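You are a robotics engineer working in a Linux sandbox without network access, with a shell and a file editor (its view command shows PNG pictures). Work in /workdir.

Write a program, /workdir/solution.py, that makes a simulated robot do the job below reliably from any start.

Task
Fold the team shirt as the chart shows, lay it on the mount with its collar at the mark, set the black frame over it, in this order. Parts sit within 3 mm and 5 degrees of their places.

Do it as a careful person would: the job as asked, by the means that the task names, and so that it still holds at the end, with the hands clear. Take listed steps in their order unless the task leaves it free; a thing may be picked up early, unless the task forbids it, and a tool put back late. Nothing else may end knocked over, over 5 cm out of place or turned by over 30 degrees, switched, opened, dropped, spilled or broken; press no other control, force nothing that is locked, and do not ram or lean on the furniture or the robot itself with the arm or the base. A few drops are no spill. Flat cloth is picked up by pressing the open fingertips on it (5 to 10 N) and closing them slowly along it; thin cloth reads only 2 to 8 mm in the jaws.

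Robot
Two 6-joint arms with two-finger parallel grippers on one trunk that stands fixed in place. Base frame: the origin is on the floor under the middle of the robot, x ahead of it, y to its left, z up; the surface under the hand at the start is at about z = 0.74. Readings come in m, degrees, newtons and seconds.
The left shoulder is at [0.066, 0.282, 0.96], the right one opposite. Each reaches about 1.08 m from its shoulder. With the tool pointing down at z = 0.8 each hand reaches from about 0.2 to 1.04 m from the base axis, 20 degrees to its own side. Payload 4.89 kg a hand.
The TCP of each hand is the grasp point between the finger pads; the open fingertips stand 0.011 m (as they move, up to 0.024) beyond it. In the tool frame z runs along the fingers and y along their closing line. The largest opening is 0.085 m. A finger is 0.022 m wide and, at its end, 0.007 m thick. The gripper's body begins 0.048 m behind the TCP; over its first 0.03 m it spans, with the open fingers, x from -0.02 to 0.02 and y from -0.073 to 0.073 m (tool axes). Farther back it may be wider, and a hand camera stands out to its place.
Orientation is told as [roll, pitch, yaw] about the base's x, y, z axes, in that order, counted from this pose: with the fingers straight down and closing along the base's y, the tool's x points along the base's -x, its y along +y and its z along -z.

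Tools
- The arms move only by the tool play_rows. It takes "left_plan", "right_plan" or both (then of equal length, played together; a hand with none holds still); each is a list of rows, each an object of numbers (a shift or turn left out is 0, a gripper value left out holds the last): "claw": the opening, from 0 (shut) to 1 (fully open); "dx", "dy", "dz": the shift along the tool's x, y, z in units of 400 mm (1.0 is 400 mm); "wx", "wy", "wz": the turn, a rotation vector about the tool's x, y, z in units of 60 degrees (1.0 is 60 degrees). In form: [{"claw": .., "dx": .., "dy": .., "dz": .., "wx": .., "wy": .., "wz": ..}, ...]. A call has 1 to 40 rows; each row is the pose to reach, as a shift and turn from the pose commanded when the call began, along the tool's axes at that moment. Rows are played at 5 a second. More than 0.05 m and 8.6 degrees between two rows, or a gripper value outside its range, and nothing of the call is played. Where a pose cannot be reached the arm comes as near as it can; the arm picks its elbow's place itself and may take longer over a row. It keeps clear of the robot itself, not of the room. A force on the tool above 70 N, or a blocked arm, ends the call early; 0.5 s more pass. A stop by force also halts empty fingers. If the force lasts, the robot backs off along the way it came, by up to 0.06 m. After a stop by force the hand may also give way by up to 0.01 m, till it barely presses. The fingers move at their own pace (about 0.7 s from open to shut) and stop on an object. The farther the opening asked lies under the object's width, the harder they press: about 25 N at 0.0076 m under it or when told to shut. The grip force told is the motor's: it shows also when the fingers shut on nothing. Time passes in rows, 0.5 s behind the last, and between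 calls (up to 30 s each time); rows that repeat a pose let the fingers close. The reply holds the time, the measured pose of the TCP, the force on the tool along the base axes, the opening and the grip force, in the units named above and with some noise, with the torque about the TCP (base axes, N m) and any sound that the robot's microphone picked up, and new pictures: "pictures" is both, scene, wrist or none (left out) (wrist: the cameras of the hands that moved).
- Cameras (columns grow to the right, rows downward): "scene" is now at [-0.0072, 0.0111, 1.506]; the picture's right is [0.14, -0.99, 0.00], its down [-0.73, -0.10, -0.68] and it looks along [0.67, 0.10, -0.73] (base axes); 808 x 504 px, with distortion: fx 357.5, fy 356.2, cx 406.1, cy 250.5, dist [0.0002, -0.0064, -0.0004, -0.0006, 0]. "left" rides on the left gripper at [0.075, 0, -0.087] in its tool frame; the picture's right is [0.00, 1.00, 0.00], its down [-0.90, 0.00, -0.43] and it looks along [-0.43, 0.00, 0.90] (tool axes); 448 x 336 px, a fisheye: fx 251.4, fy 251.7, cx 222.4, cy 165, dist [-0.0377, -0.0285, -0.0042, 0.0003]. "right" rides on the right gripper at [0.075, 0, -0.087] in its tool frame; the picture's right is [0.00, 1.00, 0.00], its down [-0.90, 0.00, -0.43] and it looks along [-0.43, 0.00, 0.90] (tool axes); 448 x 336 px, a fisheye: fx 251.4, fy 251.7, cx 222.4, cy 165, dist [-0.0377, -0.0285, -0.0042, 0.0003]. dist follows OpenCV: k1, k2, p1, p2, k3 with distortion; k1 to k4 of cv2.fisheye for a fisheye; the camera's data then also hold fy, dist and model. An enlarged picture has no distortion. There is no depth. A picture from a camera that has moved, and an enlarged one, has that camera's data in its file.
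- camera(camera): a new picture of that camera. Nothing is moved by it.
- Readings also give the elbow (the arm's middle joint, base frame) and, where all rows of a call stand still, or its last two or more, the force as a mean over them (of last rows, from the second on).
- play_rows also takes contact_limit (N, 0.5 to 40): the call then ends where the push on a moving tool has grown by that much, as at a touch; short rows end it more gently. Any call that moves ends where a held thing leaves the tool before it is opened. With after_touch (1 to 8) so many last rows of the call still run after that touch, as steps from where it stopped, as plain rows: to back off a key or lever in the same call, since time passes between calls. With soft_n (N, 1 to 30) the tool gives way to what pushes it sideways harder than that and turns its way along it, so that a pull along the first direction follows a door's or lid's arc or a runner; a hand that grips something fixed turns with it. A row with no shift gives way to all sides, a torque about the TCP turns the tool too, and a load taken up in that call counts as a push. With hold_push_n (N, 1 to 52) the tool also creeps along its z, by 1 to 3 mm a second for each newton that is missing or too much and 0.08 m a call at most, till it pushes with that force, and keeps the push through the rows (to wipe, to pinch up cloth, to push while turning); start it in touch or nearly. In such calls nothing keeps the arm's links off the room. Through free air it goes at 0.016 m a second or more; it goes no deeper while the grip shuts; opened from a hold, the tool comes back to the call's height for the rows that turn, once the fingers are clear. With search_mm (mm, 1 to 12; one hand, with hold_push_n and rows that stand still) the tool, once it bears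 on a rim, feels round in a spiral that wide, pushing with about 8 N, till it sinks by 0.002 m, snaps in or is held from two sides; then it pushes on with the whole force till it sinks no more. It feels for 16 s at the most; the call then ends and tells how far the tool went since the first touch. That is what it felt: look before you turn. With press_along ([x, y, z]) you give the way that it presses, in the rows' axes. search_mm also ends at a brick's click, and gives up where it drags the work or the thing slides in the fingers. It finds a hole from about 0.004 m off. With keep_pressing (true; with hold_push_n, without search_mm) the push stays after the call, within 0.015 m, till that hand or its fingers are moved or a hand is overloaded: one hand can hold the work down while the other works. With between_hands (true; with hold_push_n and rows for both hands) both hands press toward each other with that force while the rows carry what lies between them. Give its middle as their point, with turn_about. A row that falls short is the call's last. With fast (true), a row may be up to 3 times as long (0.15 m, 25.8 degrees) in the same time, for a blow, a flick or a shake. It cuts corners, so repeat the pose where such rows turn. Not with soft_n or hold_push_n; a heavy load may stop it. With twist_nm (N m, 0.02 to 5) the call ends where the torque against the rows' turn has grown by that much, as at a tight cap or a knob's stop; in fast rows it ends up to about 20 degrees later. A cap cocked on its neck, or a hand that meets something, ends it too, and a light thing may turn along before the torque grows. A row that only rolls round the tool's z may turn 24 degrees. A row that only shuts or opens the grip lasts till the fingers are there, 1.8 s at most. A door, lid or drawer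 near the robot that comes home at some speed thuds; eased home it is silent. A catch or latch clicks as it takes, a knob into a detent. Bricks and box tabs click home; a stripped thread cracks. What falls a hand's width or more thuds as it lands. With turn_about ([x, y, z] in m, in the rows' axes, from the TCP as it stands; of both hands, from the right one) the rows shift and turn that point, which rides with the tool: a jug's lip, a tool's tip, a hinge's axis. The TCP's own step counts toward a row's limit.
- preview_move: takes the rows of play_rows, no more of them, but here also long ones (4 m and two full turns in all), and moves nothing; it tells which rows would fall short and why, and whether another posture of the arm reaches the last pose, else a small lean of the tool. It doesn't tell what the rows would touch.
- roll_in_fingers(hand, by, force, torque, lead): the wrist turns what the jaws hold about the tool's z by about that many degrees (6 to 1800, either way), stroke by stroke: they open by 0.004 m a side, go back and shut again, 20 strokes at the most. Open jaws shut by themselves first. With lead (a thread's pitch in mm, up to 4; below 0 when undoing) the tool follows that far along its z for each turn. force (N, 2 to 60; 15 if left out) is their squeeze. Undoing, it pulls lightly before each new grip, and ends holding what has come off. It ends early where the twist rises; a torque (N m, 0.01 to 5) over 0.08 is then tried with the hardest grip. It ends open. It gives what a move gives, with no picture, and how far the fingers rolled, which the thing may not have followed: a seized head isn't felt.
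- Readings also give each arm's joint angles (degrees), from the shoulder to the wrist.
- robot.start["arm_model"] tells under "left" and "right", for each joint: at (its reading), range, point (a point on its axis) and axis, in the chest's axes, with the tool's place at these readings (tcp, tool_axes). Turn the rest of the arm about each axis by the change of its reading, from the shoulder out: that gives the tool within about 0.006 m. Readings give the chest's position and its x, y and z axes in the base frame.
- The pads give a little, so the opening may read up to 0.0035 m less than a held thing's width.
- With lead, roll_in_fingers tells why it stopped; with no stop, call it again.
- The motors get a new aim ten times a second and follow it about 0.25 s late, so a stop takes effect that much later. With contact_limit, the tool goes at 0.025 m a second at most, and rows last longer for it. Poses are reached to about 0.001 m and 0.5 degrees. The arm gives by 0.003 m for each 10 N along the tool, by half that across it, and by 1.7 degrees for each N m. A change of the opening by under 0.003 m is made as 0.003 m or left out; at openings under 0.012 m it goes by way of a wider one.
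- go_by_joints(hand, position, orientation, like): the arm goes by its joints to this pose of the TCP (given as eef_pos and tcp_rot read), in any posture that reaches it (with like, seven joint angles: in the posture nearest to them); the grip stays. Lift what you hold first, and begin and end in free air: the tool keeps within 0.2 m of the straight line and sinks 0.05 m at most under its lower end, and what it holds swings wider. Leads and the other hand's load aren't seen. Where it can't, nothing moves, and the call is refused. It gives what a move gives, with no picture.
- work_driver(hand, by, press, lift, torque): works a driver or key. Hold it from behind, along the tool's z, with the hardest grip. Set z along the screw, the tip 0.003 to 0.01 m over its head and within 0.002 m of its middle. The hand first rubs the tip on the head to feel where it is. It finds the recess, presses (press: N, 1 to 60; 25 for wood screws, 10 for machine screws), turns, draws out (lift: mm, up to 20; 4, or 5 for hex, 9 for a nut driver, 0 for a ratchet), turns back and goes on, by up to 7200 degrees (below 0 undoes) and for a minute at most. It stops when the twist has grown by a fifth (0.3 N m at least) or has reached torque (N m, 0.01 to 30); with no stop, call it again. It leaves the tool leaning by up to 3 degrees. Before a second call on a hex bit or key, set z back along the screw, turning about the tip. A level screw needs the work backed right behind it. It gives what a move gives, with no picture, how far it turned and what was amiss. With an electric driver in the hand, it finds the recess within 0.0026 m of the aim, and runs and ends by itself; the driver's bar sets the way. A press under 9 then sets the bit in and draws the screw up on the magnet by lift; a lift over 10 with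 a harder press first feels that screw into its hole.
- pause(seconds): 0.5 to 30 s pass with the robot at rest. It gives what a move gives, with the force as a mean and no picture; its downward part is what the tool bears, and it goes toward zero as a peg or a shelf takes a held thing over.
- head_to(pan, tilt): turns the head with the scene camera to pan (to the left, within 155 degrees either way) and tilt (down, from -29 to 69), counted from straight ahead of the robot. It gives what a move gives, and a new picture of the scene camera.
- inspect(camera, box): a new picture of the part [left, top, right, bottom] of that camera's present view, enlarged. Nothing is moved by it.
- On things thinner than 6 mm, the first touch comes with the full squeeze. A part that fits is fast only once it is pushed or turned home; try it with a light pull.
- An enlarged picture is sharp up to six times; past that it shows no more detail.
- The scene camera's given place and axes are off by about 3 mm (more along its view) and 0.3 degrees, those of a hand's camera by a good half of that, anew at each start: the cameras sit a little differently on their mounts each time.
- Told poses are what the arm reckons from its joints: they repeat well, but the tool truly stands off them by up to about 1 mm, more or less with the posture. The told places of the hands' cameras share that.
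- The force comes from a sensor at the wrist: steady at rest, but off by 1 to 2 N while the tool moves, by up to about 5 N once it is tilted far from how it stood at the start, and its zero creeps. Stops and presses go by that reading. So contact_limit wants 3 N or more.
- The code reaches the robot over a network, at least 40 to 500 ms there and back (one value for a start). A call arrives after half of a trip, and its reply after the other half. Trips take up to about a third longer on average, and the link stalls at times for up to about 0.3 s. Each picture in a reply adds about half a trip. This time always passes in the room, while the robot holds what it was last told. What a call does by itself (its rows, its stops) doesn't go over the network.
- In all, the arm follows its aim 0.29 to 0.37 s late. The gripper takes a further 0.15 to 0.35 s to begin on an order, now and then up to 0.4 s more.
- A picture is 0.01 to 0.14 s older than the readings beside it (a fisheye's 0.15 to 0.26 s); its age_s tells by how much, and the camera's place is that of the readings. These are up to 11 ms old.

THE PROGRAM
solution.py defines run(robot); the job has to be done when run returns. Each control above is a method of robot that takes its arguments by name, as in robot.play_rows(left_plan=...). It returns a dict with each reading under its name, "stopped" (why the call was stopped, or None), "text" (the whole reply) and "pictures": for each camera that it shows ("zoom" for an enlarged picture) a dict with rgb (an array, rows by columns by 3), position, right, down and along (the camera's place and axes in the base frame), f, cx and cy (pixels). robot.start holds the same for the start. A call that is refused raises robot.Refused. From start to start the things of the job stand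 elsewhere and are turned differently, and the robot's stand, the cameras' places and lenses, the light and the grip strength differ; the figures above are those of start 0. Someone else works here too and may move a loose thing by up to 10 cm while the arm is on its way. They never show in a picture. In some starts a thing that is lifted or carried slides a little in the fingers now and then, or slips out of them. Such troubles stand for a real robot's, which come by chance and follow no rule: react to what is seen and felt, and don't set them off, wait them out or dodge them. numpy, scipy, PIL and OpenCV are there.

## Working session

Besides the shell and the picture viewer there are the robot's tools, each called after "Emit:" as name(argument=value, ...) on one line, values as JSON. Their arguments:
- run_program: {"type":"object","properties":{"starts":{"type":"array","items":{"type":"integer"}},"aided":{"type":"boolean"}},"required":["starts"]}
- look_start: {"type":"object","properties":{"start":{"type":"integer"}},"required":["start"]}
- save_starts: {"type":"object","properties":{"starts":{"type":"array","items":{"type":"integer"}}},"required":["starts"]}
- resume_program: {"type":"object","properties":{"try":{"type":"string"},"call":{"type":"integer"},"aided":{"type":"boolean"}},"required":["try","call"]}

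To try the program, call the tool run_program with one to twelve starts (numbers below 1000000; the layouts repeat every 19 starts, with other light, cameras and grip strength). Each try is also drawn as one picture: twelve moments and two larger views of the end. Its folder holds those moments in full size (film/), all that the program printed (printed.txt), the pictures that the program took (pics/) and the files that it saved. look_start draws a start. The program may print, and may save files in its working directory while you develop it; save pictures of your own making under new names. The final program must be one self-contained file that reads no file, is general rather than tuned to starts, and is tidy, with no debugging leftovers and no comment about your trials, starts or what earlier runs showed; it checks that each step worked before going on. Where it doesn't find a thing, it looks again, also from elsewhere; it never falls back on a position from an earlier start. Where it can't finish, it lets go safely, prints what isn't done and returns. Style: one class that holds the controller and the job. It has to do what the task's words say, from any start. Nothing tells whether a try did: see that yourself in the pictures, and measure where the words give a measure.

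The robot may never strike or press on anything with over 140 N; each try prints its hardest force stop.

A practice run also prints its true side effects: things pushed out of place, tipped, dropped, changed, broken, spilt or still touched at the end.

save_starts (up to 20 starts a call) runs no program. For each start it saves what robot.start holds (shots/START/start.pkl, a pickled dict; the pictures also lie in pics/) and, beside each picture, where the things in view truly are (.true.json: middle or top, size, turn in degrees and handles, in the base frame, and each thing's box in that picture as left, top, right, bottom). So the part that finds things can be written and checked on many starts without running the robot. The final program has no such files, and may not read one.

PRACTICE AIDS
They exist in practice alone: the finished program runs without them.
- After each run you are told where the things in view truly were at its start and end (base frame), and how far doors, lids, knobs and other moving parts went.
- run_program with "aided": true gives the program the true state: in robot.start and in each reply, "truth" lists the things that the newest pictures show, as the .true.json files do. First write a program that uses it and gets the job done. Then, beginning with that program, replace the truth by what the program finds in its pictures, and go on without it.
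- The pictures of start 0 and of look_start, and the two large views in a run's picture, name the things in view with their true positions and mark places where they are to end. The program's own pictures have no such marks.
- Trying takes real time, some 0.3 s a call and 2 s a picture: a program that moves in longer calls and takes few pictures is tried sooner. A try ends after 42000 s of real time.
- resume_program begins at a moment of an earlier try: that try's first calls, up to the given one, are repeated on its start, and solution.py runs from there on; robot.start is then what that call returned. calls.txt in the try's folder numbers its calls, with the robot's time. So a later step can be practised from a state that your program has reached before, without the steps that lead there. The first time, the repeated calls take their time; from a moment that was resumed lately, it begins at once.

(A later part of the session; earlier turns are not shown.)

```bash
cd /workdir && sed -n 780,1100p core.py; cat dev/hooks.py; cat dev/x9.py; cat mk
```

```text
            return False
        self.bench[:2] = to_base(self.bench, (0, np.clip(wish, right, max(left, right))))
        return True

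    def find_shirt(self, turns):
        """Finds the spread shirt, its collar turned about so from the bench's heading. Gives its outline."""
        outline = self.look_at_cloth()
        self.shirt, share = fit_shirt(outline, self.bench[2] + np.array(turns), self.shirt)
        if share < 0.2:
            raise RuntimeError("the shirt lies crumpled")
        return outline

    def turn_face_down(self):
        """Lifts the shirt by its hem and draws it back over the bench's edge, collar last."""
        self.find_shirt((0, 180))
        if not shows_print(self.scene, self.shirt, NECK, self.table):
            return True
        edges = {hand: Edge(to_base(self.shirt, (0, side * (HALF_BODY - 0.013))), self.shirt[2] + 180, -side * 0.013)
                 for hand, side in SIDE.items()}
        shifts = self.pinch(edges, {hand: np.r_[0, 0, 0, 0, 0, self.shirt[2] - side * 90] for hand, side in SIDE.items()})
        if not shifts:
            raise RuntimeError("the hands got no hold on the hem")
        half = np.linalg.norm((self.pose("left") - self.pose("right"))[:2]) / 2 + 0.002
        end = 0.425 - np.clip(self.bench[0] - 0.49, 0, 0.06)
        course = [(-0.10, 0.42), (-0.08, 0.16), (0.08, 0.06), (0.25, 0.045), (end - 0.015, 0.025), (end, 0.009)]
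        paths = {}
        for hand, side in SIDE.items():
            paths[hand] = [shifted(self.pose(hand), 0.04 * UP)]
            for u, height in course:
                point = self.point(self.bench, u, side * half, height) + np.mean(list(shifts.values()), 0)
                leans = sorted(product(side * np.arange(8 if u > 0.3 else 0, 49, 4), range(-16, 17, 8)), key=np.linalg.norm)
                poses = [pose_at(point, (*lean, self.bench[2] - side * 90)) for lean in leans]
                paths[hand].append(next((pose for pose in poses if can_follow(hand, [pose])), within_reach(hand, poses[-1])))
        self.shirt = None
        self.carry(paths)
        self.let_go(HANDS, 0.02 * way(self.bench[2]))
        return False

    def spread_sleeves(self):
        """Strokes the sleeves outward, and once more from farther in where one stays folded."""
        for groups, start, low in (([HANDS], 0.11, 0.009), ([[hand] for hand in HANDS], 0.045, 0.006)):
            outline = self.find_shirt([180])
            across = to_local(self.shirt, outline)[:, 1]
            stroke = [(0.335, start, 0.04), (0.335, start, low), (0.32, 0.19, 0.01), (0.305, 0.245, 0.026), (0.305, 0.245, 0.11)]
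            for hands in groups:
                if all((-SIDE[hand] * across).max() > 0.225 for hand in hands):
                    continue
                paths = {hand: leaning(hand, [self.point(self.shirt, u, -SIDE[hand] * v, height - tip_rise(0.04))
                                              for u, v, height in stroke], self.shirt[2] + SIDE[hand] * 90) for hand in hands}
                self.travel({hand: path[0] for hand, path in paths.items()}, 0.04)
                self.move({hand: path[1:] for hand, path in paths.items()}, step=0.025)
                self.park(dict.fromkeys(hands, 0))
        return True

    def fold_side(self, side, outline, crease):
        """Folds in what lies beyond a crease. One hand first lifts the sleeve out of the other arm's way to the hem."""
        out, along = (to_local(crease, outline) * (1, -side)).T
        edges = {}
        for part, half, bias, aim in (("sleeve", along < 0, -0.2, (crease[2] + side * 13, 0)),
                                      ("hem", along > 0.1, 1.0, (crease[2], -side * 0.013))):
            if np.any(half & (out > 0.03)):
                edges[part] = Edge(edge_spot(outline, outline[half][np.argmax((out + bias * along)[half])], *aim), *aim)
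        if not edges:
            return True
        creases = [crease + (0, 0, side * turn) for turn in np.multiply(TAPER[side], (1, -1))]
        for far, near, lean in ((*HANDS[::side], 0), (*HANDS[::-side], 20)):
            shapes = {"sleeve": (creases[0], (0.002, 0.06, 0.015 if side > 0 else 0.024), self.bench[2] + 180, 13, 0, -22 * SIDE[near]),
                      "hem": (creases[1], (0.002, 0.05, 0.014 if side > 0 else 0.017), self.bench[2] + 180, 8, lean)}
            hands = {"sleeve": near, "hem": far}
            courses = {hands[part]: self.fold_course(hands[part], edge, *shapes[part]) for part, edge in edges.items()}
            if all(courses.values()):
                break
        else:
            raise RuntimeError("the cloth lies out of reach")
        paths = {}
        if "sleeve" in edges:
            paths = self.take({near: edges["sleeve"]}, courses)
            self.carry({hand: path[:5] for hand, path in paths.items()})
            del paths[near][:5]
        if "hem" in edges:
            paths.update(self.take({far: edges["hem"]}, courses) or self.take({far: edges["hem"]}, courses))
        self.carry(paths)
        self.let_go(paths, -0.02 * way(crease[2]))
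        return False

    def fold_left_side(self):
        outline = self.find_shirt([180])
        return self.fold_side(1, outline, np.r_[to_base(self.shirt, (0.22, -FOLDED[1] / 2 - 0.005)), self.shirt[2] - 90])

    def fold_right_side(self):
        """The second crease is laid at the chart's width from the first."""
        outline = self.look_at_cloth()
        if fit_box(outline, self.bench[2])[1][1] < FOLDED[1] + 0.03:
            return True
        shirt, _ = fit_shirt(outline, [self.shirt[2]], self.shirt)
        u, v = to_local(shirt, outline).T
        first = np.median(v[(np.abs(u - 0.22) < 0.03) & (v < 0)])
        return self.fold_side(-1, outline, np.r_[to_base(shirt, (0.22, first + FOLDED[1])), shirt[2] + 90])

    def plan_hem_fold(self, outline, strip, slants):
        """The hem's corners and the courses that take them to the collar; None if out of reach."""
        local = to_local(strip, outline)
        for slant in slants:
            edges = {}
            for hand, side in SIDE.items():
                aim = (strip[2] + side * slant, side * HEM_MARGIN if slant < 30 else 0)
                edges[hand] = Edge(edge_spot(outline, outline[np.argmax(local[:, 0] + side * local[:, 1])], *aim), *aim)
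            crease = np.r_[np.mean([edge.spot for edge in edges.values()], 0) - HEM_CREASE * way(strip[2])[:2], strip[2]]
            courses = {hand: self.fold_course(hand, edges[hand], crease, (0.004, 0.11, 0.022), strip[2] + side * 90)
                       for hand, side in SIDE.items()}
            if all(courses.values()):
                return edges, courses
        return None

    def fold_hem(self):
        """Folds the hem up to the collar. A strip that lies too far aside is first drawn toward the middle."""
        outline = self.survey(0.008)
        strip, size = fit_box(outline, self.bench[2])
        if size[0] < FOLDED[0] + 0.05:
            return True
        if size[0] < 0.36:
            raise RuntimeError("the hem lies folded half way")
        aside = to_local(self.bench, strip)[1]
        across = np.clip(aside - to_base(strip, (0.22, 0))[1], -0.15, 0.15) - aside
        plan = self.plan_hem_fold(outline, strip, (0, 15) if abs(across) > 0.04 else (0, 15, 30, 45))
        if plan is None:
            far, near = HANDS if across < 0 else HANDS[::-1]
            self.slide({far: (0.15, 0, 0), near: (-0.125, 0, 0)}, strip, np.r_[to_base(strip, (0, across)), strip[2]], 0.01)
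        else:
            self.carry(self.take(*plan, height=0.006))
            self.let_go(HANDS, -0.02 * way(strip[2]))
        return False

    def lay_course(self, hand, mount, most_lean):
        """The poses with which a hand lays the shirt on the field; None if out of reach."""
        side, course = SIDE[hand], []
        for u, height in LAY:
            point = self.point(mount, u, side * END_GRIP, BOARD.top + height)
            poses = (pose_at(point, hinged(mount[2] - side * 90, side * lean / 2, -lean), 0 * UP) for lean in range(0, most_lean + 1, 4))
            course.append(next((pose for pose in poses if can_follow(hand, [pose])), None))
        return None if any(pose is None for pose in course) else course

    def place_in_reach(self):
        """The nearest place to the mount's left where both hands would reach over it with ease."""
        slack = max(to_local(self.bench, self.mount)[0] - FRAME.length / 2 - 0.03, 0)
        places = [np.r_[to_base(self.mount, (-min(0.17 * across, slack), across)), self.mount[2]]
                  for across in np.arange(0, 0.6, 0.01)]
        for place in places:
            if self.lay_course("left", place, 20) and self.frame_courses([np.r_[place, CARRY_LIFT]]):
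                return place
        raise RuntimeError("the mount stands out of reach")

    def draw_over_edge(self):
        """Draws the folded shirt, clear of the mount's way, till its open end stands out over the bench's edge."""
        if self.mount is None:
            self.mount = self.locate(BOARD)
        packet, size = fit_box(self.survey(0.012), self.bench[2])
        near = np.r_[to_base(self.bench, (0, to_local(self.bench, packet)[1])), self.bench[2]]
        self.edge = np.mean([refine_bench_edge(picture, near, self.table) for picture in self.above], 0)
        packet[:2] = to_base(packet, (size[0] / 2 - FOLDED[0] / 2, 0))
        across = to_local(self.edge, self.place_in_reach())[1] + (FRAME.width + FOLDED[1]) / 2 + 0.045
        goal = np.r_[to_base(self.edge, (FOLD_TO_NECK - OVERHANG - FOLDED[0] / 2, max(across, 0))), self.edge[2]]
        if np.all(np.abs(to_local(goal, packet)) < (0.004, 0.012)) and abs(packet[2] - goal[2]) < 2.5:
            self.edge[:2] = to_base(self.edge, (0, to_local(self.edge, to_base(packet, (-0.08, 0)))[1]))
            return True
        self.slide({hand: (-0.015, side * 0.066, -side * 90) for hand, side in SIDE.items()}, packet, goal, 0.018)
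        return False

    def bring_mount_in_reach(self):
        self.mount = self.locate(BOARD, self.mount)
        goal = self.place_in_reach()
        if np.linalg.norm((goal - self.mount)[:2]) < 0.005:
            return True
        self.mount_home = self.mount if self.mount_home is None else self.mount_home
        self.push_mount(np.r_[to_base(goal, (0, 0.015)), goal[2]])
        return False

    def scoop_pose(self, hand, behind, height, opening):
        """The pose that has the lower fingertip at a spot of the bench's edge, before a shoulder."""
        angles = hinged(self.edge[2] - SIDE[hand] * 90, SIDE[hand] * SCOOP_TILT, 0)
        _, closing, along = axes_of(np.r_[0 * UP, angles]).T
        tip = self.point(self.edge, behind, SIDE[hand] * END_GRIP, height)
        return np.r_[tip + SIDE[hand] * closing * opening / 2 - along * (TIP - tip_rise(opening)), angles]

    def turn_onto_mount(self):
        """Lifts the folded shirt by its open end and lays it on the field, fold first, which turns it over."""
        if red_share(self.above[0], self.mount, (-0.09, 0.09), self.table + BOARD.top) > 0.4:
            return True
        self.park({hand: -90 * side for hand, side in SIDE.items()})
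        self.travel({hand: self.scoop_pose(hand, *SCOOP[0]) for hand in HANDS}, SCOOP[0][2])
        for stage in SCOOP[1:]:
            self.move({hand: [self.scoop_pose(hand, *stage)] for hand in HANDS}, stage[2], step=0.02)
        self.grip(HANDS, [0.0])
        paths = {hand: [pose_at(self.point(self.edge, u, side * END_GRIP, height), hinged(self.edge[2] - side * 90, side * tilt, 0))
                        for u, height, tilt in ((0.01, 0.05, SCOOP_TILT), (0.07, 0.15, 25), (0.14, 0.26, 0))]
                 + self.lay_course(hand, self.mount, 20)[:-1] for hand, side in SIDE.items()}
        self.carry(paths, step=0.035)
        self.let_go(HANDS, (LAY[-1][0] - LAY[-2][0]) * way(self.mount[2]), 0.05)
        self.mount = self.locate(BOARD, self.mount)
        return False

    def square_on_field(self, tolerance=0.0025):
        """Measures the folded shirt against the chart, and draws it to the middle of the field."""
        self.mount = self.locate(BOARD, self.mount)
        z = self.table + BOARD.top + 0.012
        packet, size = fit_box(merged_outline(self.above, self.mount, z), self.mount[2])
        if np.abs(size - FOLDED).max() > 0.03 or not shows_print(self.above[0], packet, size[0] / 2, z):
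            raise RuntimeError("the shirt does not lie as the chart shows")
        goal = np.r_[to_base(self.mount, (0.002, 0)), self.mount[2]]
        if np.linalg.norm((packet - goal)[:2]) < tolerance and abs(packet[2] - goal[2]) < 800 * tolerance:
            return True
        self.slide({hand: (-0.02, side * 0.066, -side * 90) for hand, side in SIDE.items()}, packet, goal, BOARD.top + 0.015)
        return False

    def set_frame(self):
        """Draws the frame up beside the mount, and from there lifts it over the shirt with both hands."""
        frame = self.locate(FRAME)
        apart = np.linalg.norm((frame - self.mount)[:2])
        if apart < 0.01 and self.frame_is_down(frame):
            return True
        across = max(0.02 - to_base(self.bench, (0.19, 0))[1], to_local(self.bench, self.mount)[1] + 0.37)
        beside = np.r_[to_base(self.bench, (0.19, across)), self.mount[2]]
        if apart < 0.28:
            self.carry_frame(self.plan_carry(frame, beside, 0.0))
        elif np.linalg.norm((beside - frame)[:2]) > 0.06:
            self.drag_frame("left", frame, [(beside - frame)[:2]])
        elif self.square_on_field(0.006):
            self.carry_frame(self.plan_carry(frame, self.mount, BOARD.foot) or self.plan_carry(frame, beside, 0.0))
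        return False

    def put_mount_back(self):
        """Draws the framed mount back to where it was found, and eases the frame off the board's edge."""
        if self.mount_home is None:
            return True
        frame = self.locate(FRAME)
        shift = (self.mount_home - frame)[:2]
        distance = np.linalg.norm(shift)
        if distance < 0.008:
            return self.frame_is_down(frame)
        self.drag_frame("right", frame, [shift * (1 + 0.003 / distance)] * 3 + [shift], BOARD.foot)
        return False

    def attempt(self, step, tries):
        """Repeats a step till it finds its work done. Gives what stands in the way, or None."""
        trouble = "it still doesn't look right"
        for _ in range(tries):
            try:
                if step():
                    return None
            except (RuntimeError, self.robot.Refused) as error:
                trouble = error
                print(f"Trying again: {error}.")
                self.set_down()
        return trouble

    def work(self):
        steps = [("find room to work", self.find_room, 3),
                 ("spread the shirt face down", self.turn_face_down, 5),
                 ("spread its sleeves", self.spread_sleeves, 2),
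                 ("fold the left side in", self.fold_left_side, 5),
                 ("fold the right side in", self.fold_right_side, 5),
                 ("fold the hem up", self.fold_hem, 6),
                 ("draw the shirt over the bench's edge", self.draw_over_edge, 5),
                 ("bring the mount within reach", self.bring_mount_in_reach, 5),
                 ("turn the shirt over onto the mount", self.turn_onto_mount, 6),
                 ("square it on the field", self.square_on_field, 4),
                 ("set the frame over it", self.set_frame, 10),
                 ("leave the mount in its place", self.put_mount_back, 4)]
        for done, (_, step, tries) in enumerate(steps):
            trouble = self.attempt(step, tries)
            if trouble is not None:
                print(f"Stopped because {trouble}. Not done: {'; '.join(name for name, _, _ in steps[done:])}.")
                break
        self.park(dict.fromkeys(HANDS, 0))


def run(robot):
    ShirtFramer(robot).work()


import os, time, traceback, pickle
START = int(os.getcwd().split('start')[-1].split('_')[0]); VAR = START // 19
def print(*a):
    with open('log.txt', 'a') as f: f.write(' '.join(str(x) for x in a) + '\n')
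np.set_printoptions(precision=4, suppress=True, linewidth=200)
T0 = time.time()
_call = ShirtFramer.call
def call(self, control, **kw):
    import sys
    names = []; f = sys._getframe(1)
    while f and len(names) < 4:
        if f.f_code.co_name not in ('call', 'move', '<dictcomp>'): names.append(f.f_code.co_name)
        f = f.f_back
    r = _call(self, control, **kw); self.calls = getattr(self, 'calls', 0) + 1
    line = f"#{self.calls} {control} {'<'.join(names[:4])} t={r.get('t')} wall={time.time()-T0:.0f}"
    if r.get('stopped'): line += ' STOP ' + str(r['stopped'])[:150]
    odd = [k + ':' + str(r[k])[:80] for k in r if k not in self.robot.start and k not in ('truth',) and 'mean force' not in k and 'allow a turn' not in k and control != 'inspect']
    if odd: line += ' ODD ' + str(odd)[:300]
    if control in ('play_rows', 'pause', 'go_by_joints'):
        for h in HANDS:
            if h + '_plan' in kw or control != 'play_rows':
                line += f" | {h[0]} {r[h+'_eef_pos']} r{r[h+'_tcp_rot']} F{r[h+'_contact_force']} w{r[h+'_gripper_width']} g{r[h+'_grasp_force']}"
    print(line.replace(', ', ','))
    if control == 'inspect':
        for t in r.get('truth', []):
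            if 'team' in t['name']: print('   TRUTH', str({k: v for k, v in t.items() if k not in ('box', 'name', 'corners')}).replace(' ', ''))
    if r.get('pictures') and control != 'inspect':
        for t in r.get('truth', []):
            if 'team' not in t['name']:
                key = str([t['name'][-5:], t['centre'], t['yaw'], t['tilt']]).replace(' ', '')
                if SEEN.get(t['name']) != key: SEEN[t['name']] = key; print('   THING', key)
    return r
SEEN = {}
ShirtFramer.call = call
_run = globals().get('run')
def run(robot):
    try: dev(robot)
    except Exception: print(traceback.format_exc().strip())
_refine = refine_box
def refine_box(p, b, pl, z):
    r = _refine(p, b, pl, z); print('   BOX', b.name, p.get('model'), r[0], round(r[1], 2)); return r

_fit_box = fit_box
def fit_box(o, h):
    r = _fit_box(o, h); print('   FIT', r[0], r[1]); return r
_rs = red_share
def red_share(*a):
    r = _rs(*a); print('   RED', round(r, 2)); return r
_sq = ShirtFramer.square_on_field
def square_on_field(j, *a):
    global fit_box
    old = fit_box
    def fb(o, h):
        p, size = old(o, h); line = f"PACKET {to_local(j.mount, p)} {p[2] - j.mount[2]:.1f} {size}"
        for t in j.now.get('truth', []):
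            if 'team' in t['name']: line += f" LAID {to_local(j.mount, t['centre'])} {to_local(j.mount, t['neck'])} {t['top_z']} hem {to_local(j.mount, t['own_corners'][:2]).ravel()}"
        print(line); return p, size
    fit_box = fb
    try: return _sq(j, *a)
    finally: fit_box = old
ShirtFramer.square_on_field = square_on_field
_fs = fit_shirt
def fit_shirt(*a):
    r = _fs(*a); print('   SHIRT', r[0], round(r[1], 2)); return r
def dev(robot):
    global OVERHANG
    OVERHANG = (.012, .018, .025)[VAR % 3]
    print('variant', OVERHANG)
    J = ShirtFramer
    _carry, _move = J.carry, J.move
    def move(j, paths, opening=None, **o):
        if o.get('step') == .02 and opening in (.07, .02): o['pictures'] = 'wrist'
        return _move(j, paths, opening, **o)
    def snap(j):
        c = (j.pose('left') + j.pose('right'))[:3] / 2
        j.zoom([c + (0, .16, .05), c + (0, -.16, .05), np.r_[c[0] - .12, c[1], .74], np.r_[c[0] + .1, c[1], .74]])
    def carry(j, paths, **o):
        if o.get('step') != .035: return _carry(j, paths, **o)
        for a, b in ((0, 1), (1, 2), (2, 5), (5, 99)):
            _carry(j, {h: p[a:b] for h, p in paths.items()}, **o); snap(j)
    J.carry, J.move = carry, move
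    J.set_frame = J.put_mount_back = lambda j: True
    J(robot).work()
#!/bin/sh
cd /workdir; cat core.py dev/hooks.py dev/$1.py > solution.py; python3 -m py_compile solution.py
```

```bash
cd /workdir && cat dev/sv.py; cat dev/sum.sh; cat dev/keep.sh; ls dev/keep | grep 019; grep -h -E "variant|PACKET" dev/keep/019_*/log.txt | cut -c1-220 | head -60
```

```text
# sv.py RUN cols kind[:k],... [starts] -> rectified wrist views (kinds strip, packet, laid) to /tmp/m.png
import sys,glob,re; sys.path[:0]=['/workdir','/workdir/dev']
from core import *
import vis
def nums(l): return np.array([float(x) for x in re.findall(r'-?\d+\.\d*(?:e[-+]?\d+)?',l)])
def surveys(d):
    out={}; pics=[]; mount=[]
    for l in open(d+'/log.txt'):
        m=re.match(r'#(\d+) play_rows (?:grip<)+overhead<?(\w+)',l)
        if m: pics=pics[-1:]+[int(m[1])]; by=m[2]
        if 'BOX mount fish' in l: mount.append(nums(l)[:3])
        if 'FIT' in l and len(pics)==2:
            f=nums(l); kind='strip' if f[3]>.3 else 'packet'
            if mount and np.linalg.norm(np.mean(mount[-2:],0)[:2]-f[:2])<.1:
                kind='laid' if by!='survey' else 'x'; f[:3]=np.mean(mount[-2:],0)
            elif by!='survey': kind='x'
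            out.setdefault(kind,[]).append((pics,f)); pics=[]
    return out
def files(d,n):
    calls=[int(m[1]) for l in open(d+'/log.txt') for m in [re.match(r'#(\d+) (head_to|inspect|camera|play_rows (?:grip<)+overhead|play_rows (?:grip<)+pinch)',l)] if m]
    ks=sorted({f.split('/')[-1][:3] for f in glob.glob(d+'/pics/*.png')})[1:]
    return sorted(glob.glob(f'{d}/pics/{ks[calls.index(n)]}_*.png'))
def load(d,n): return vis.load(files(d,n)[0])
if __name__=='__main__':
    ims=[]; cols=int(sys.argv[2])
    for d in sorted(glob.glob(f'/workdir/dev/keep/{int(sys.argv[1]):03d}_*')):
        st=d.split('start')[1]
        if sys.argv[4:] and st not in sys.argv[4:]: continue
        S=surveys(d)
        for kind in sys.argv[3].split(','):
            kind,k=(kind+':-1').split(':')[:2]
            v=np.zeros((320,300,3),np.uint8)
            if kind in S and int(k)<len(S[kind]):
                pics,f=S[kind][int(k)]; sc=1.6 if kind=='strip' else 1
                v=top_view(load(d,pics[0]),f[:3],(-.16*sc,.16*sc),(-.15*sc,.15*sc),.768 if kind=='laid' else .75,.001*sc)[0][:320,:300][::-1,::-1,::-1].copy()
                a,b=int(90/sc),int((225 if sc>1 else 110)/sc); cv2.rectangle(v,(150-a,160-b),(150+a,160+b),(255,128,0),1)
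            cv2.putText(v,st+' '+kind,(3,13),0,.5,(0,0,0),1); ims.append(v)
    while len(ims)%cols: ims.append(ims[0]*0)
    cv2.imwrite('/tmp/m.png',np.vstack([np.hstack(ims[i:i+cols]) for i in range(0,len(ims),cols)]))
#!/bin/sh
for d in /workdir/dev/keep/$(printf %03d $1)_*; do s=${d##*start}; echo "== $s L$(( s % 19 ))"; grep -e PACKET -e Trying -e 'No hold' -e Stopped -e Error -e 'meet the' -e NOTE $d/log.txt | sed 's/0\.\([0-9][0-9][0-9]\)[0-9]/.\1/g; s/  */ /g' | cut -c1-150 | uniq; done
#!/bin/sh
for d in /workdir/runs/$(printf %03d $1)_*; do k=/workdir/dev/keep/$(basename $d); mkdir -p $k; cp -r $d/pics $d/log.txt $k/; done
019_start684
019_start695
019_start697
019_start699
019_start704
019_start707
019_start715
019_start721
019_start725
019_start727
019_start730
019_start736
variant 0.012
PACKET [ 0.0115 -0.0025] 0.1 [0.2146 0.1719] LAID [-0.0026 -0.0019] [0.0944 0.0017] 0.793 hem [ 0.1118  0.0135  0.1083 -0.0187]
PACKET [ 0.0028 -0.0013] -1.6 [0.2179 0.1708] LAID [-0.0116 -0.0002] [0.0854 0.0014] 0.788 hem [ 0.1049  0.0134  0.1015 -0.0198]
variant 0.012
variant 0.012
PACKET [ 0.0118 -0.0039] 1.8 [0.2121 0.1734] LAID [-0.0009 -0.0041] [ 0.0963 -0.0004] 0.792 hem [ 0.1111  0.0242  0.1026 -0.0506]
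PACKET [0.0037 0.0002] 0.3 [0.2138 0.1726] LAID [-0.0097  0.0001] [0.0884 0.0001] 0.789 hem [ 0.1042  0.0256  0.0948 -0.0512]
variant 0.012
PACKET [ 0.0268 -0.0068] 4.1 [0.21   0.1818] LAID [ 0.0114 -0.0066] [ 0.1062 -0.0057] 0.798 hem [ 0.1135  0.0307  0.1087 -0.0271]
PACKET [ 0.0013 -0.0009] 0.5 [0.2111 0.1808] LAID [-0.012   0.0004] [ 0.0839 -0.0058] 0.793 hem [ 0.0933  0.0314  0.0846 -0.026 ]
variant 0.018
PACKET [0.0153 0.0001] 0.6 [0.2233 0.1825] LAID [-0.0018 -0.003 ] [ 0.094 -0.007] 0.792 hem [ 0.1173  0.0334  0.1273 -0.04  ]
PACKET [ 0.0037 -0.0014] -0.2 [0.2233 0.1823] LAID [-0.0124 -0.0033] [ 0.0828 -0.0111] 0.788 hem [ 0.108   0.0295  0.1161 -0.044 ]
variant 0.018
PACKET [ 0.0048 -0.0033] 4.0 [0.25   0.1812] LAID [-0.015  -0.0051] [ 0.075  -0.0019] 0.794 hem [ 0.0863  0.0239  0.1132 -0.0358]
PACKET [0.0022 0.    ] 0.9 [0.2509 0.1814] LAID [-0.017  -0.0001] [ 0.0724 -0.0017] 0.79 hem [ 0.0856  0.0239  0.1104 -0.0384]
PACKET [ 0.0028 -0.0006] 0.9 [0.2502 0.1805] LAID [-0.0168 -0.0005] [ 0.0726 -0.002 ] 0.79 hem [ 0.0858  0.0236  0.1106 -0.0388]
PACKET [ 0.0029 -0.0007] 0.8 [0.2506 0.1811] LAID [-0.0168 -0.0007] [ 0.0726 -0.0024] 0.79 hem [ 0.0858  0.0232  0.1105 -0.0391]
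variant 0.018
PACKET [ 0.0205 -0.002 ] 4.9 [0.2029 0.1826] LAID [ 0.0073 -0.0031] [0.1088 0.0032] 0.797 hem [ 0.1048  0.0375  0.1177 -0.0174]
PACKET [0.0027 0.0009] -0.6 [0.2056 0.1817] LAID [-0.0095 -0.0002] [ 0.0925 -0.0039] 0.791 hem [ 0.0925  0.0322  0.0994 -0.0243]
variant 0.018
PACKET [0.017  0.0023] -0.5 [0.2202 0.175 ] LAID [0.0014 0.0002] [ 0.0934 -0.0002] 0.789 hem [ 0.1213  0.0249  0.1256 -0.0223]
PACKET [0.0043 0.002 ] -0.2 [0.2212 0.1734] LAID [-0.0112 -0.0014] [ 0.0819 -0.0007] 0.789 hem [ 0.1088  0.0233  0.1131 -0.0229]
PACKET [0.0038 0.0017] -0.2 [0.222  0.1745] LAID [-0.0119 -0.0013] [ 0.0812 -0.0006] 0.788 hem [ 0.108   0.0235  0.1134 -0.0228]
variant 0.025
PACKET [ 0.0378 -0.0018] 2.7 [0.2139 0.1748] LAID [ 0.023  -0.0037] [0.1197 0.0041] 0.791 hem [ 0.1355  0.0251  0.1395 -0.0237]
PACKET [ 0.0038 -0.0008] -0.1 [0.2149 0.1771] LAID [-0.0097 -0.0009] [0.0883 0.001 ] 0.787 hem [ 0.1041  0.021   0.106  -0.027 ]
variant 0.025
PACKET [ 0.0454 -0.0004] 1.1 [0.2214 0.1793] LAID [ 0.0263 -0.0016] [0.1144 0.0047] 0.799 hem [ 0.1488  0.0281  0.1448 -0.0248]
PACKET [0.0089 0.0008] 0.8 [0.2269 0.1791] LAID [-0.0143 -0.0008] [0.0728 0.0034] 0.789 hem [ 0.1073  0.0257  0.1013 -0.0212]
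PACKET [ 0.0033 -0.0003] 0.0 [0.2266 0.1784] LAID [-0.0201 -0.0007] [0.0669 0.0016] 0.79 hem [ 0.1024  0.0239  0.0945 -0.023 ]
variant 0.025
PACKET [0.0276 0.0036] -0.5 [0.1977 0.1857] LAID [0.0145 0.0024] [0.1138 0.012 ] 0.797 hem [ 0.1181  0.0046  0.0973 -0.0356]
PACKET [0.004  0.0007] 0.3 [0.2007 0.1845] LAID [-0.0091 -0.0002] [0.0892 0.0084] 0.795 hem [ 0.0946  0.0018  0.0746 -0.0384]
variant 0.025
PACKET [ 0.0348 -0.004 ] -4.4 [0.2458 0.1868] LAID [ 0.0165 -0.0008] [0.1057 0.0058] 0.795 hem [ 0.1312  0.0181  0.133  -0.0213]
PACKET [0.006  0.0026] 3.9 [0.2371 0.1816] LAID [-0.0141  0.0014] [0.0757 0.0139] 0.791 hem [ 0.0983  0.0276  0.1043 -0.0102]
PACKET [0.0022 0.0007] 1.0 [0.2269 0.181 ] LAID [-0.0174  0.0008] [0.0718 0.0074] 0.791 hem [ 0.0962  0.0198  0.1003 -0.0168]
```

```bash
cd /workdir && python3 dev/sv.py 019 6 packet,laid && ls dev/keep/019_start684* | head -80 | tr '\n' ' '
```

```text
log.txt pics 
```

View /tmp/m.png

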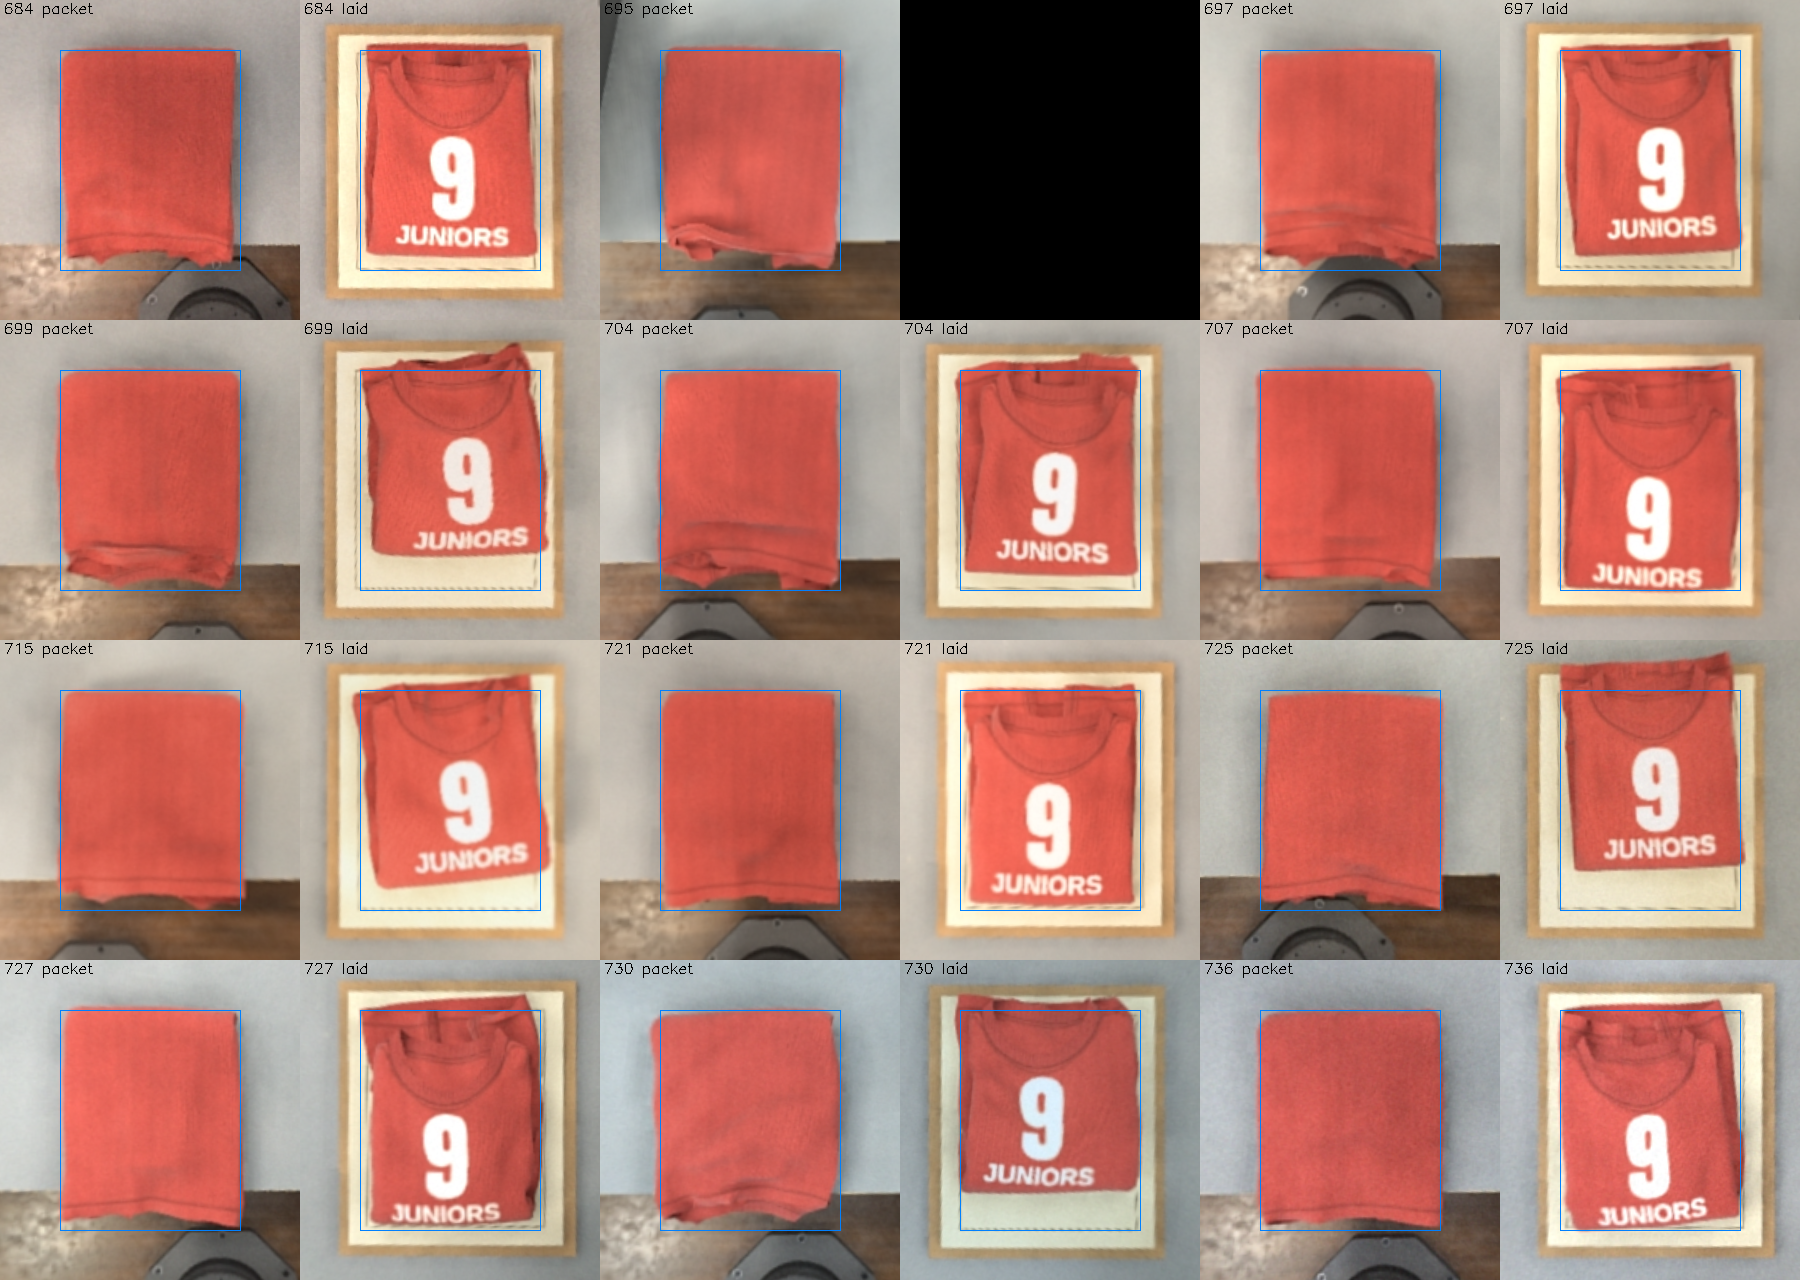

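```bash
cd /workdir && cat dev/t_neck.py; for s in 684 699 707 730; do echo == $s; grep -E "turn_onto_mount" dev/keep/019_start$s/log.txt | grep -E "grip<turn|carry<" | sed 's/wall=[0-9]*//' | cut -c1-250 | head -3; done; grep -h "TRUTH" dev/keep/019_start684/log.txt | tail -7 | cut -c1-420
```

```text
import sys,glob,re,ast,pickle; sys.path[:0]=['/workdir','/workdir/dev']
from core import *
from sv import nums
L=pickle.load(open('dev/lay.pkl','rb'))
np.set_printoptions(precision=0,suppress=True,linewidth=200)
for d in sorted(glob.glob('dev/keep/01[67]_*')):
    st=int(d.split('start')[1]); b=L[st%19][0]; T=None; S=None;P=[]; last=''
    for l in open(d+'/log.txt'):
        if 'TRUTH' in l: T=ast.literal_eval(l.split('TRUTH')[1].strip())
        if l[0]=='#': last=l
        if 'FIT' in l and 'overhead' in last:
            f=nums(l)
            if f[3]>.38: S=(f,T)
            else: P.append((f,T))
        if 'snap' in l or 'carry<turn_onto' in l: break
    f,T=S; g,U=P[0]; h,V=P[-1]
    n=lambda f,T: (f[3]/2-to_local(f,T['neck'])[0])*1000
    print(st,'strip',f[3:5]*1000,'turn %.1f'%(f[2]-b[2]),'e',to_local(b,T['neck'])[:1]*1000,'neck to hem %.0f v %.0f'%(n(f,T),to_local(f,T['neck'])[1]*1000),'moved',(to_local(b,U['neck'])-to_local(b,T['neck']))*1000,
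      'packet',g[3:5]*1000,'neck to fold %.0f'%n(g,U),'later',h[3:5]*1000,'%.0f'%n(h,V))
== 684
#145 play_rows grip<turn_onto_mount<attempt<work t=350.4  | l [0.45,0.0914,0.7662] r[42.4,0.0,-92.8] F[0.8,-1.6,2.5] w0.0059 g20.8 | r [0.4438,-0.0461,0.7655] r[-42.0,-0.2,87.2] F[2.1,-0.7,3.4] w0.0063 g24.1
#146 play_rows carry<carry<turn_onto_mount<attempt t=351.6  | l [0.4564,0.0914,0.8063] r[41.8,0.0,-92.9] F[-0.4,-2.0,-1.9] w0.0056 g19.7 | r [0.4505,-0.0468,0.8061] r[-41.6,-0.1,87.2] F[0.4,-0.7,-0.7] w0.0056 g21.3
#147 inspect zoom<snap<carry<turn_onto_mount t=None 
== 699
#161 play_rows grip<turn_onto_mount<attempt<work t=410.2  | l [0.5457,0.0985,0.7656] r[42.2,-0.1,-83.4] F[1.9,1.5,2.0] w0.0062 g18.8 | r [0.561,-0.0384,0.7662] r[-42.1,0.0,96.4] F[2.0,1.7,3.4] w0.0086 g26.4
#162 play_rows carry<carry<turn_onto_mount<attempt t=411.5  | l [0.5512,0.1001,0.806] r[41.8,0.0,-83.5] F[0.7,1.4,-2.0] w0.0059 g17.2 | r [0.5673,-0.0375,0.8056] r[-41.6,0.1,96.5] F[0.3,1.1,-1.7] w0.0074 g24.7
#163 inspect zoom<snap<carry<turn_onto_mount t=None 
== 707
#162 play_rows grip<turn_onto_mount<attempt<work t=392.4  | l [0.4658,0.1157,0.7658] r[42.0,0.1,-83.5] F[1.6,0.1,3.3] w0.0053 g17.0 | r [0.4818,-0.0203,0.7649] r[-41.9,-0.1,96.3] F[0.1,1.0,4.3] w0.0056 g18.6
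#163 play_rows carry<carry<turn_onto_mount<attempt t=393.5  | l [0.4716,0.1168,0.8055] r[41.7,0.2,-83.5] F[0.7,-0.1,-0.8] w0.0047 g15.7 | r [0.4864,-0.0205,0.807] r[-41.6,-0.1,96.4] F[-0.6,0.6,0.9] w0.0053 g17.1
#164 inspect zoom<snap<carry<turn_onto_mount t=None 
== 730
#148 play_rows grip<turn_onto_mount<attempt<work t=387.0  | l [0.4675,0.1238,0.7659] r[42.3,0.0,-84.5] F[0.8,-1.3,2.6] w0.0088 g23.6 | r [0.4807,-0.0127,0.7657] r[-42.3,0.1,95.3] F[3.3,0.5,5.2] w0.0051 g33.5
#149 play_rows carry<carry<turn_onto_mount<attempt t=388.4  | l [0.4729,0.1246,0.8058] r[41.7,0.1,-84.6] F[-0.3,-1.4,-3.1] w0.0085 g21.9 | r [0.4864,-0.0137,0.8059] r[-41.6,0.1,95.4] F[2.6,-0.2,-0.4] w0.0048 g33.8
#150 inspect zoom<snap<carry<turn_onto_mount t=None 
   TRUTH {'centre':[0.613,0.013,0.753],'top_z':0.774,'own_corners':[[0.505,0.033,0.745],[0.499,-0.002,0.744],[0.612,0.086,0.759],[0.605,-0.025,0.748]],'lies_open':0.24,'neck':[0.504,0.021,0.742]}
   TRUTH {'centre':[0.613,0.013,0.753],'top_z':0.774,'own_corners':[[0.505,0.033,0.745],[0.499,-0.002,0.744],[0.612,0.086,0.759],[0.605,-0.025,0.748]],'lies_open':0.24,'neck':[0.504,0.021,0.742]}
   TRUTH {'centre':[0.561,0.016,0.753],'top_z':0.773,'own_corners':[[0.453,0.035,0.744],[0.447,0.001,0.744],[0.561,0.089,0.758],[0.553,-0.021,0.749]],'lies_open':0.24,'neck':[0.452,0.023,0.742]}
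   TRUTH {'centre':[0.556,0.016,0.76],'top_z':0.808,'own_corners':[[0.453,0.036,0.79],[0.448,-0.001,0.792],[0.556,0.09,0.761],[0.546,-0.021,0.749]],'lies_open':0.22,'neck':[0.454,0.023,0.787]}
   TRUTH {'centre':[0.568,0.017,0.806],'top_z':0.913,'own_corners':[[0.516,0.034,0.899],[0.51,-0.002,0.901],[0.573,0.092,0.808],[0.549,-0.019,0.8]],'lies_open':0.14,'neck':[0.514,0.021,0.894]}
   TRUTH {'centre':[0.535,-0.336,0.908],'top_z':1.027,'own_corners':[[0.527,-0.325,1.018],[0.523,-0.358,1.02],[0.547,-0.263,0.91],[0.525,-0.372,0.909]],'lies_open':0.07,'neck':[0.523,-0.336,1.014]}
   TRUTH {'centre':[0.65,-0.344,0.771],'top_z':0.797,'own_corners':[[0.728,-0.33,0.797],[0.726,-0.368,0.792],[0.655,-0.271,0.768],[0.646,-0.379,0.776]],'lies_open':0.22,'neck':[0.725,-0.344,0.789]}
```

```bash
cd /workdir && for d in dev/keep/019_*; do echo -n "${d##*start} hem pinch: "; grep -E "press_and_shut<pinch<take" $d/log.txt | tail -1 | grep -o " w[0-9.]* g[0-9.]*" | tr '\n' ' '; echo -n " carried: "; grep -E "carry<fold_hem" $d/log.txt | tail -1 | grep -o -E " (r\[[^]]*\]|w[0-9][0-9.]*)" | tr '\n' ' '; echo -n " scoop: ";  grep -E "grip<turn_onto" $d/log.txt | grep -o " w[0-9][0-9.]*" | tr '\n' ' '; echo; done
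```

```text
684 hem pinch:  w0.004 g9.3  carried:  r[0.1,-0.2,-93.2]  w0.0026  r[0.1,0.3,86.5]  w0.004  scoop:  w0.0059  w0.0063 
695 hem pinch:  w0.004 g11.5  carried:  r[0.0,0.2,-113.1]  w0.004  r[0.0,0.1,96.9]  w0.004  scoop: 
697 hem pinch:  w0.0029 g28.7  w0.0029 g28.7  carried:  r[0.1,0.1,-89.7]  w0.0029  r[0.0,0.2,90.2]  w0.0029  scoop:  w0.0067  w0.0072 
699 hem pinch:  w0.0027 g12.5  carried:  r[-0.1,0.3,-100.0]  w0.0023  r[0.1,0.3,109.8]  w0.0027  scoop:  w0.0062  w0.0086 
704 hem pinch:  w0.0029 g27.3  carried:  r[-0.3,0.1,-93.5]  w0.0026  r[0.0,0.3,86.1]  w0.0029  scoop:  w0.0064  w0.0067 
707 hem pinch:  w0.0028 g7.4  carried:  r[-0.2,0.1,-98.7]  w0.0028  r[0.0,0.4,102.7]  w0.0028  scoop:  w0.0053  w0.0056 
715 hem pinch:  w0.002 g43.3  w0.0023 g43.5  carried:  r[0.0,-0.4,-86.4]  w0.002  r[0.0,-0.1,85.5]  w0.0023  scoop:  w0.0064  w0.0081 
721 hem pinch:  w0.0061 g16.6  carried:  r[0.2,0.1,-89.9]  w0.0025  r[0.1,0.5,90.3]  w0.0047  scoop:  w0.0058  w0.0079 
725 hem pinch:  w0.0032 g30.7  w0.0028 g31.1  carried:  r[-0.2,0.0,-93.6]  w0.0032  r[-0.1,0.0,86.1]  w0.0028  scoop:  w0.0076  w0.0084 
727 hem pinch:  w0.0041 g20.1  carried:  r[0.2,0.0,-91.3]  w0.0027  r[0.1,-0.3,88.4]  w0.0041  scoop:  w0.008  w0.0088 
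730 hem pinch:  w0.002 g30.8  carried:  r[-0.2,0.0,-98.5]  w0.0024  r[0.0,0.0,103.1]  w0.002  scoop:  w0.0088  w0.0051 
736 hem pinch:  w0.0044 g22.4  carried:  r[0.0,0.1,-83.9]  w0.0022  r[-0.2,0.1,88.0]  w0.0041  scoop:  w0.0081  w0.0081 
```

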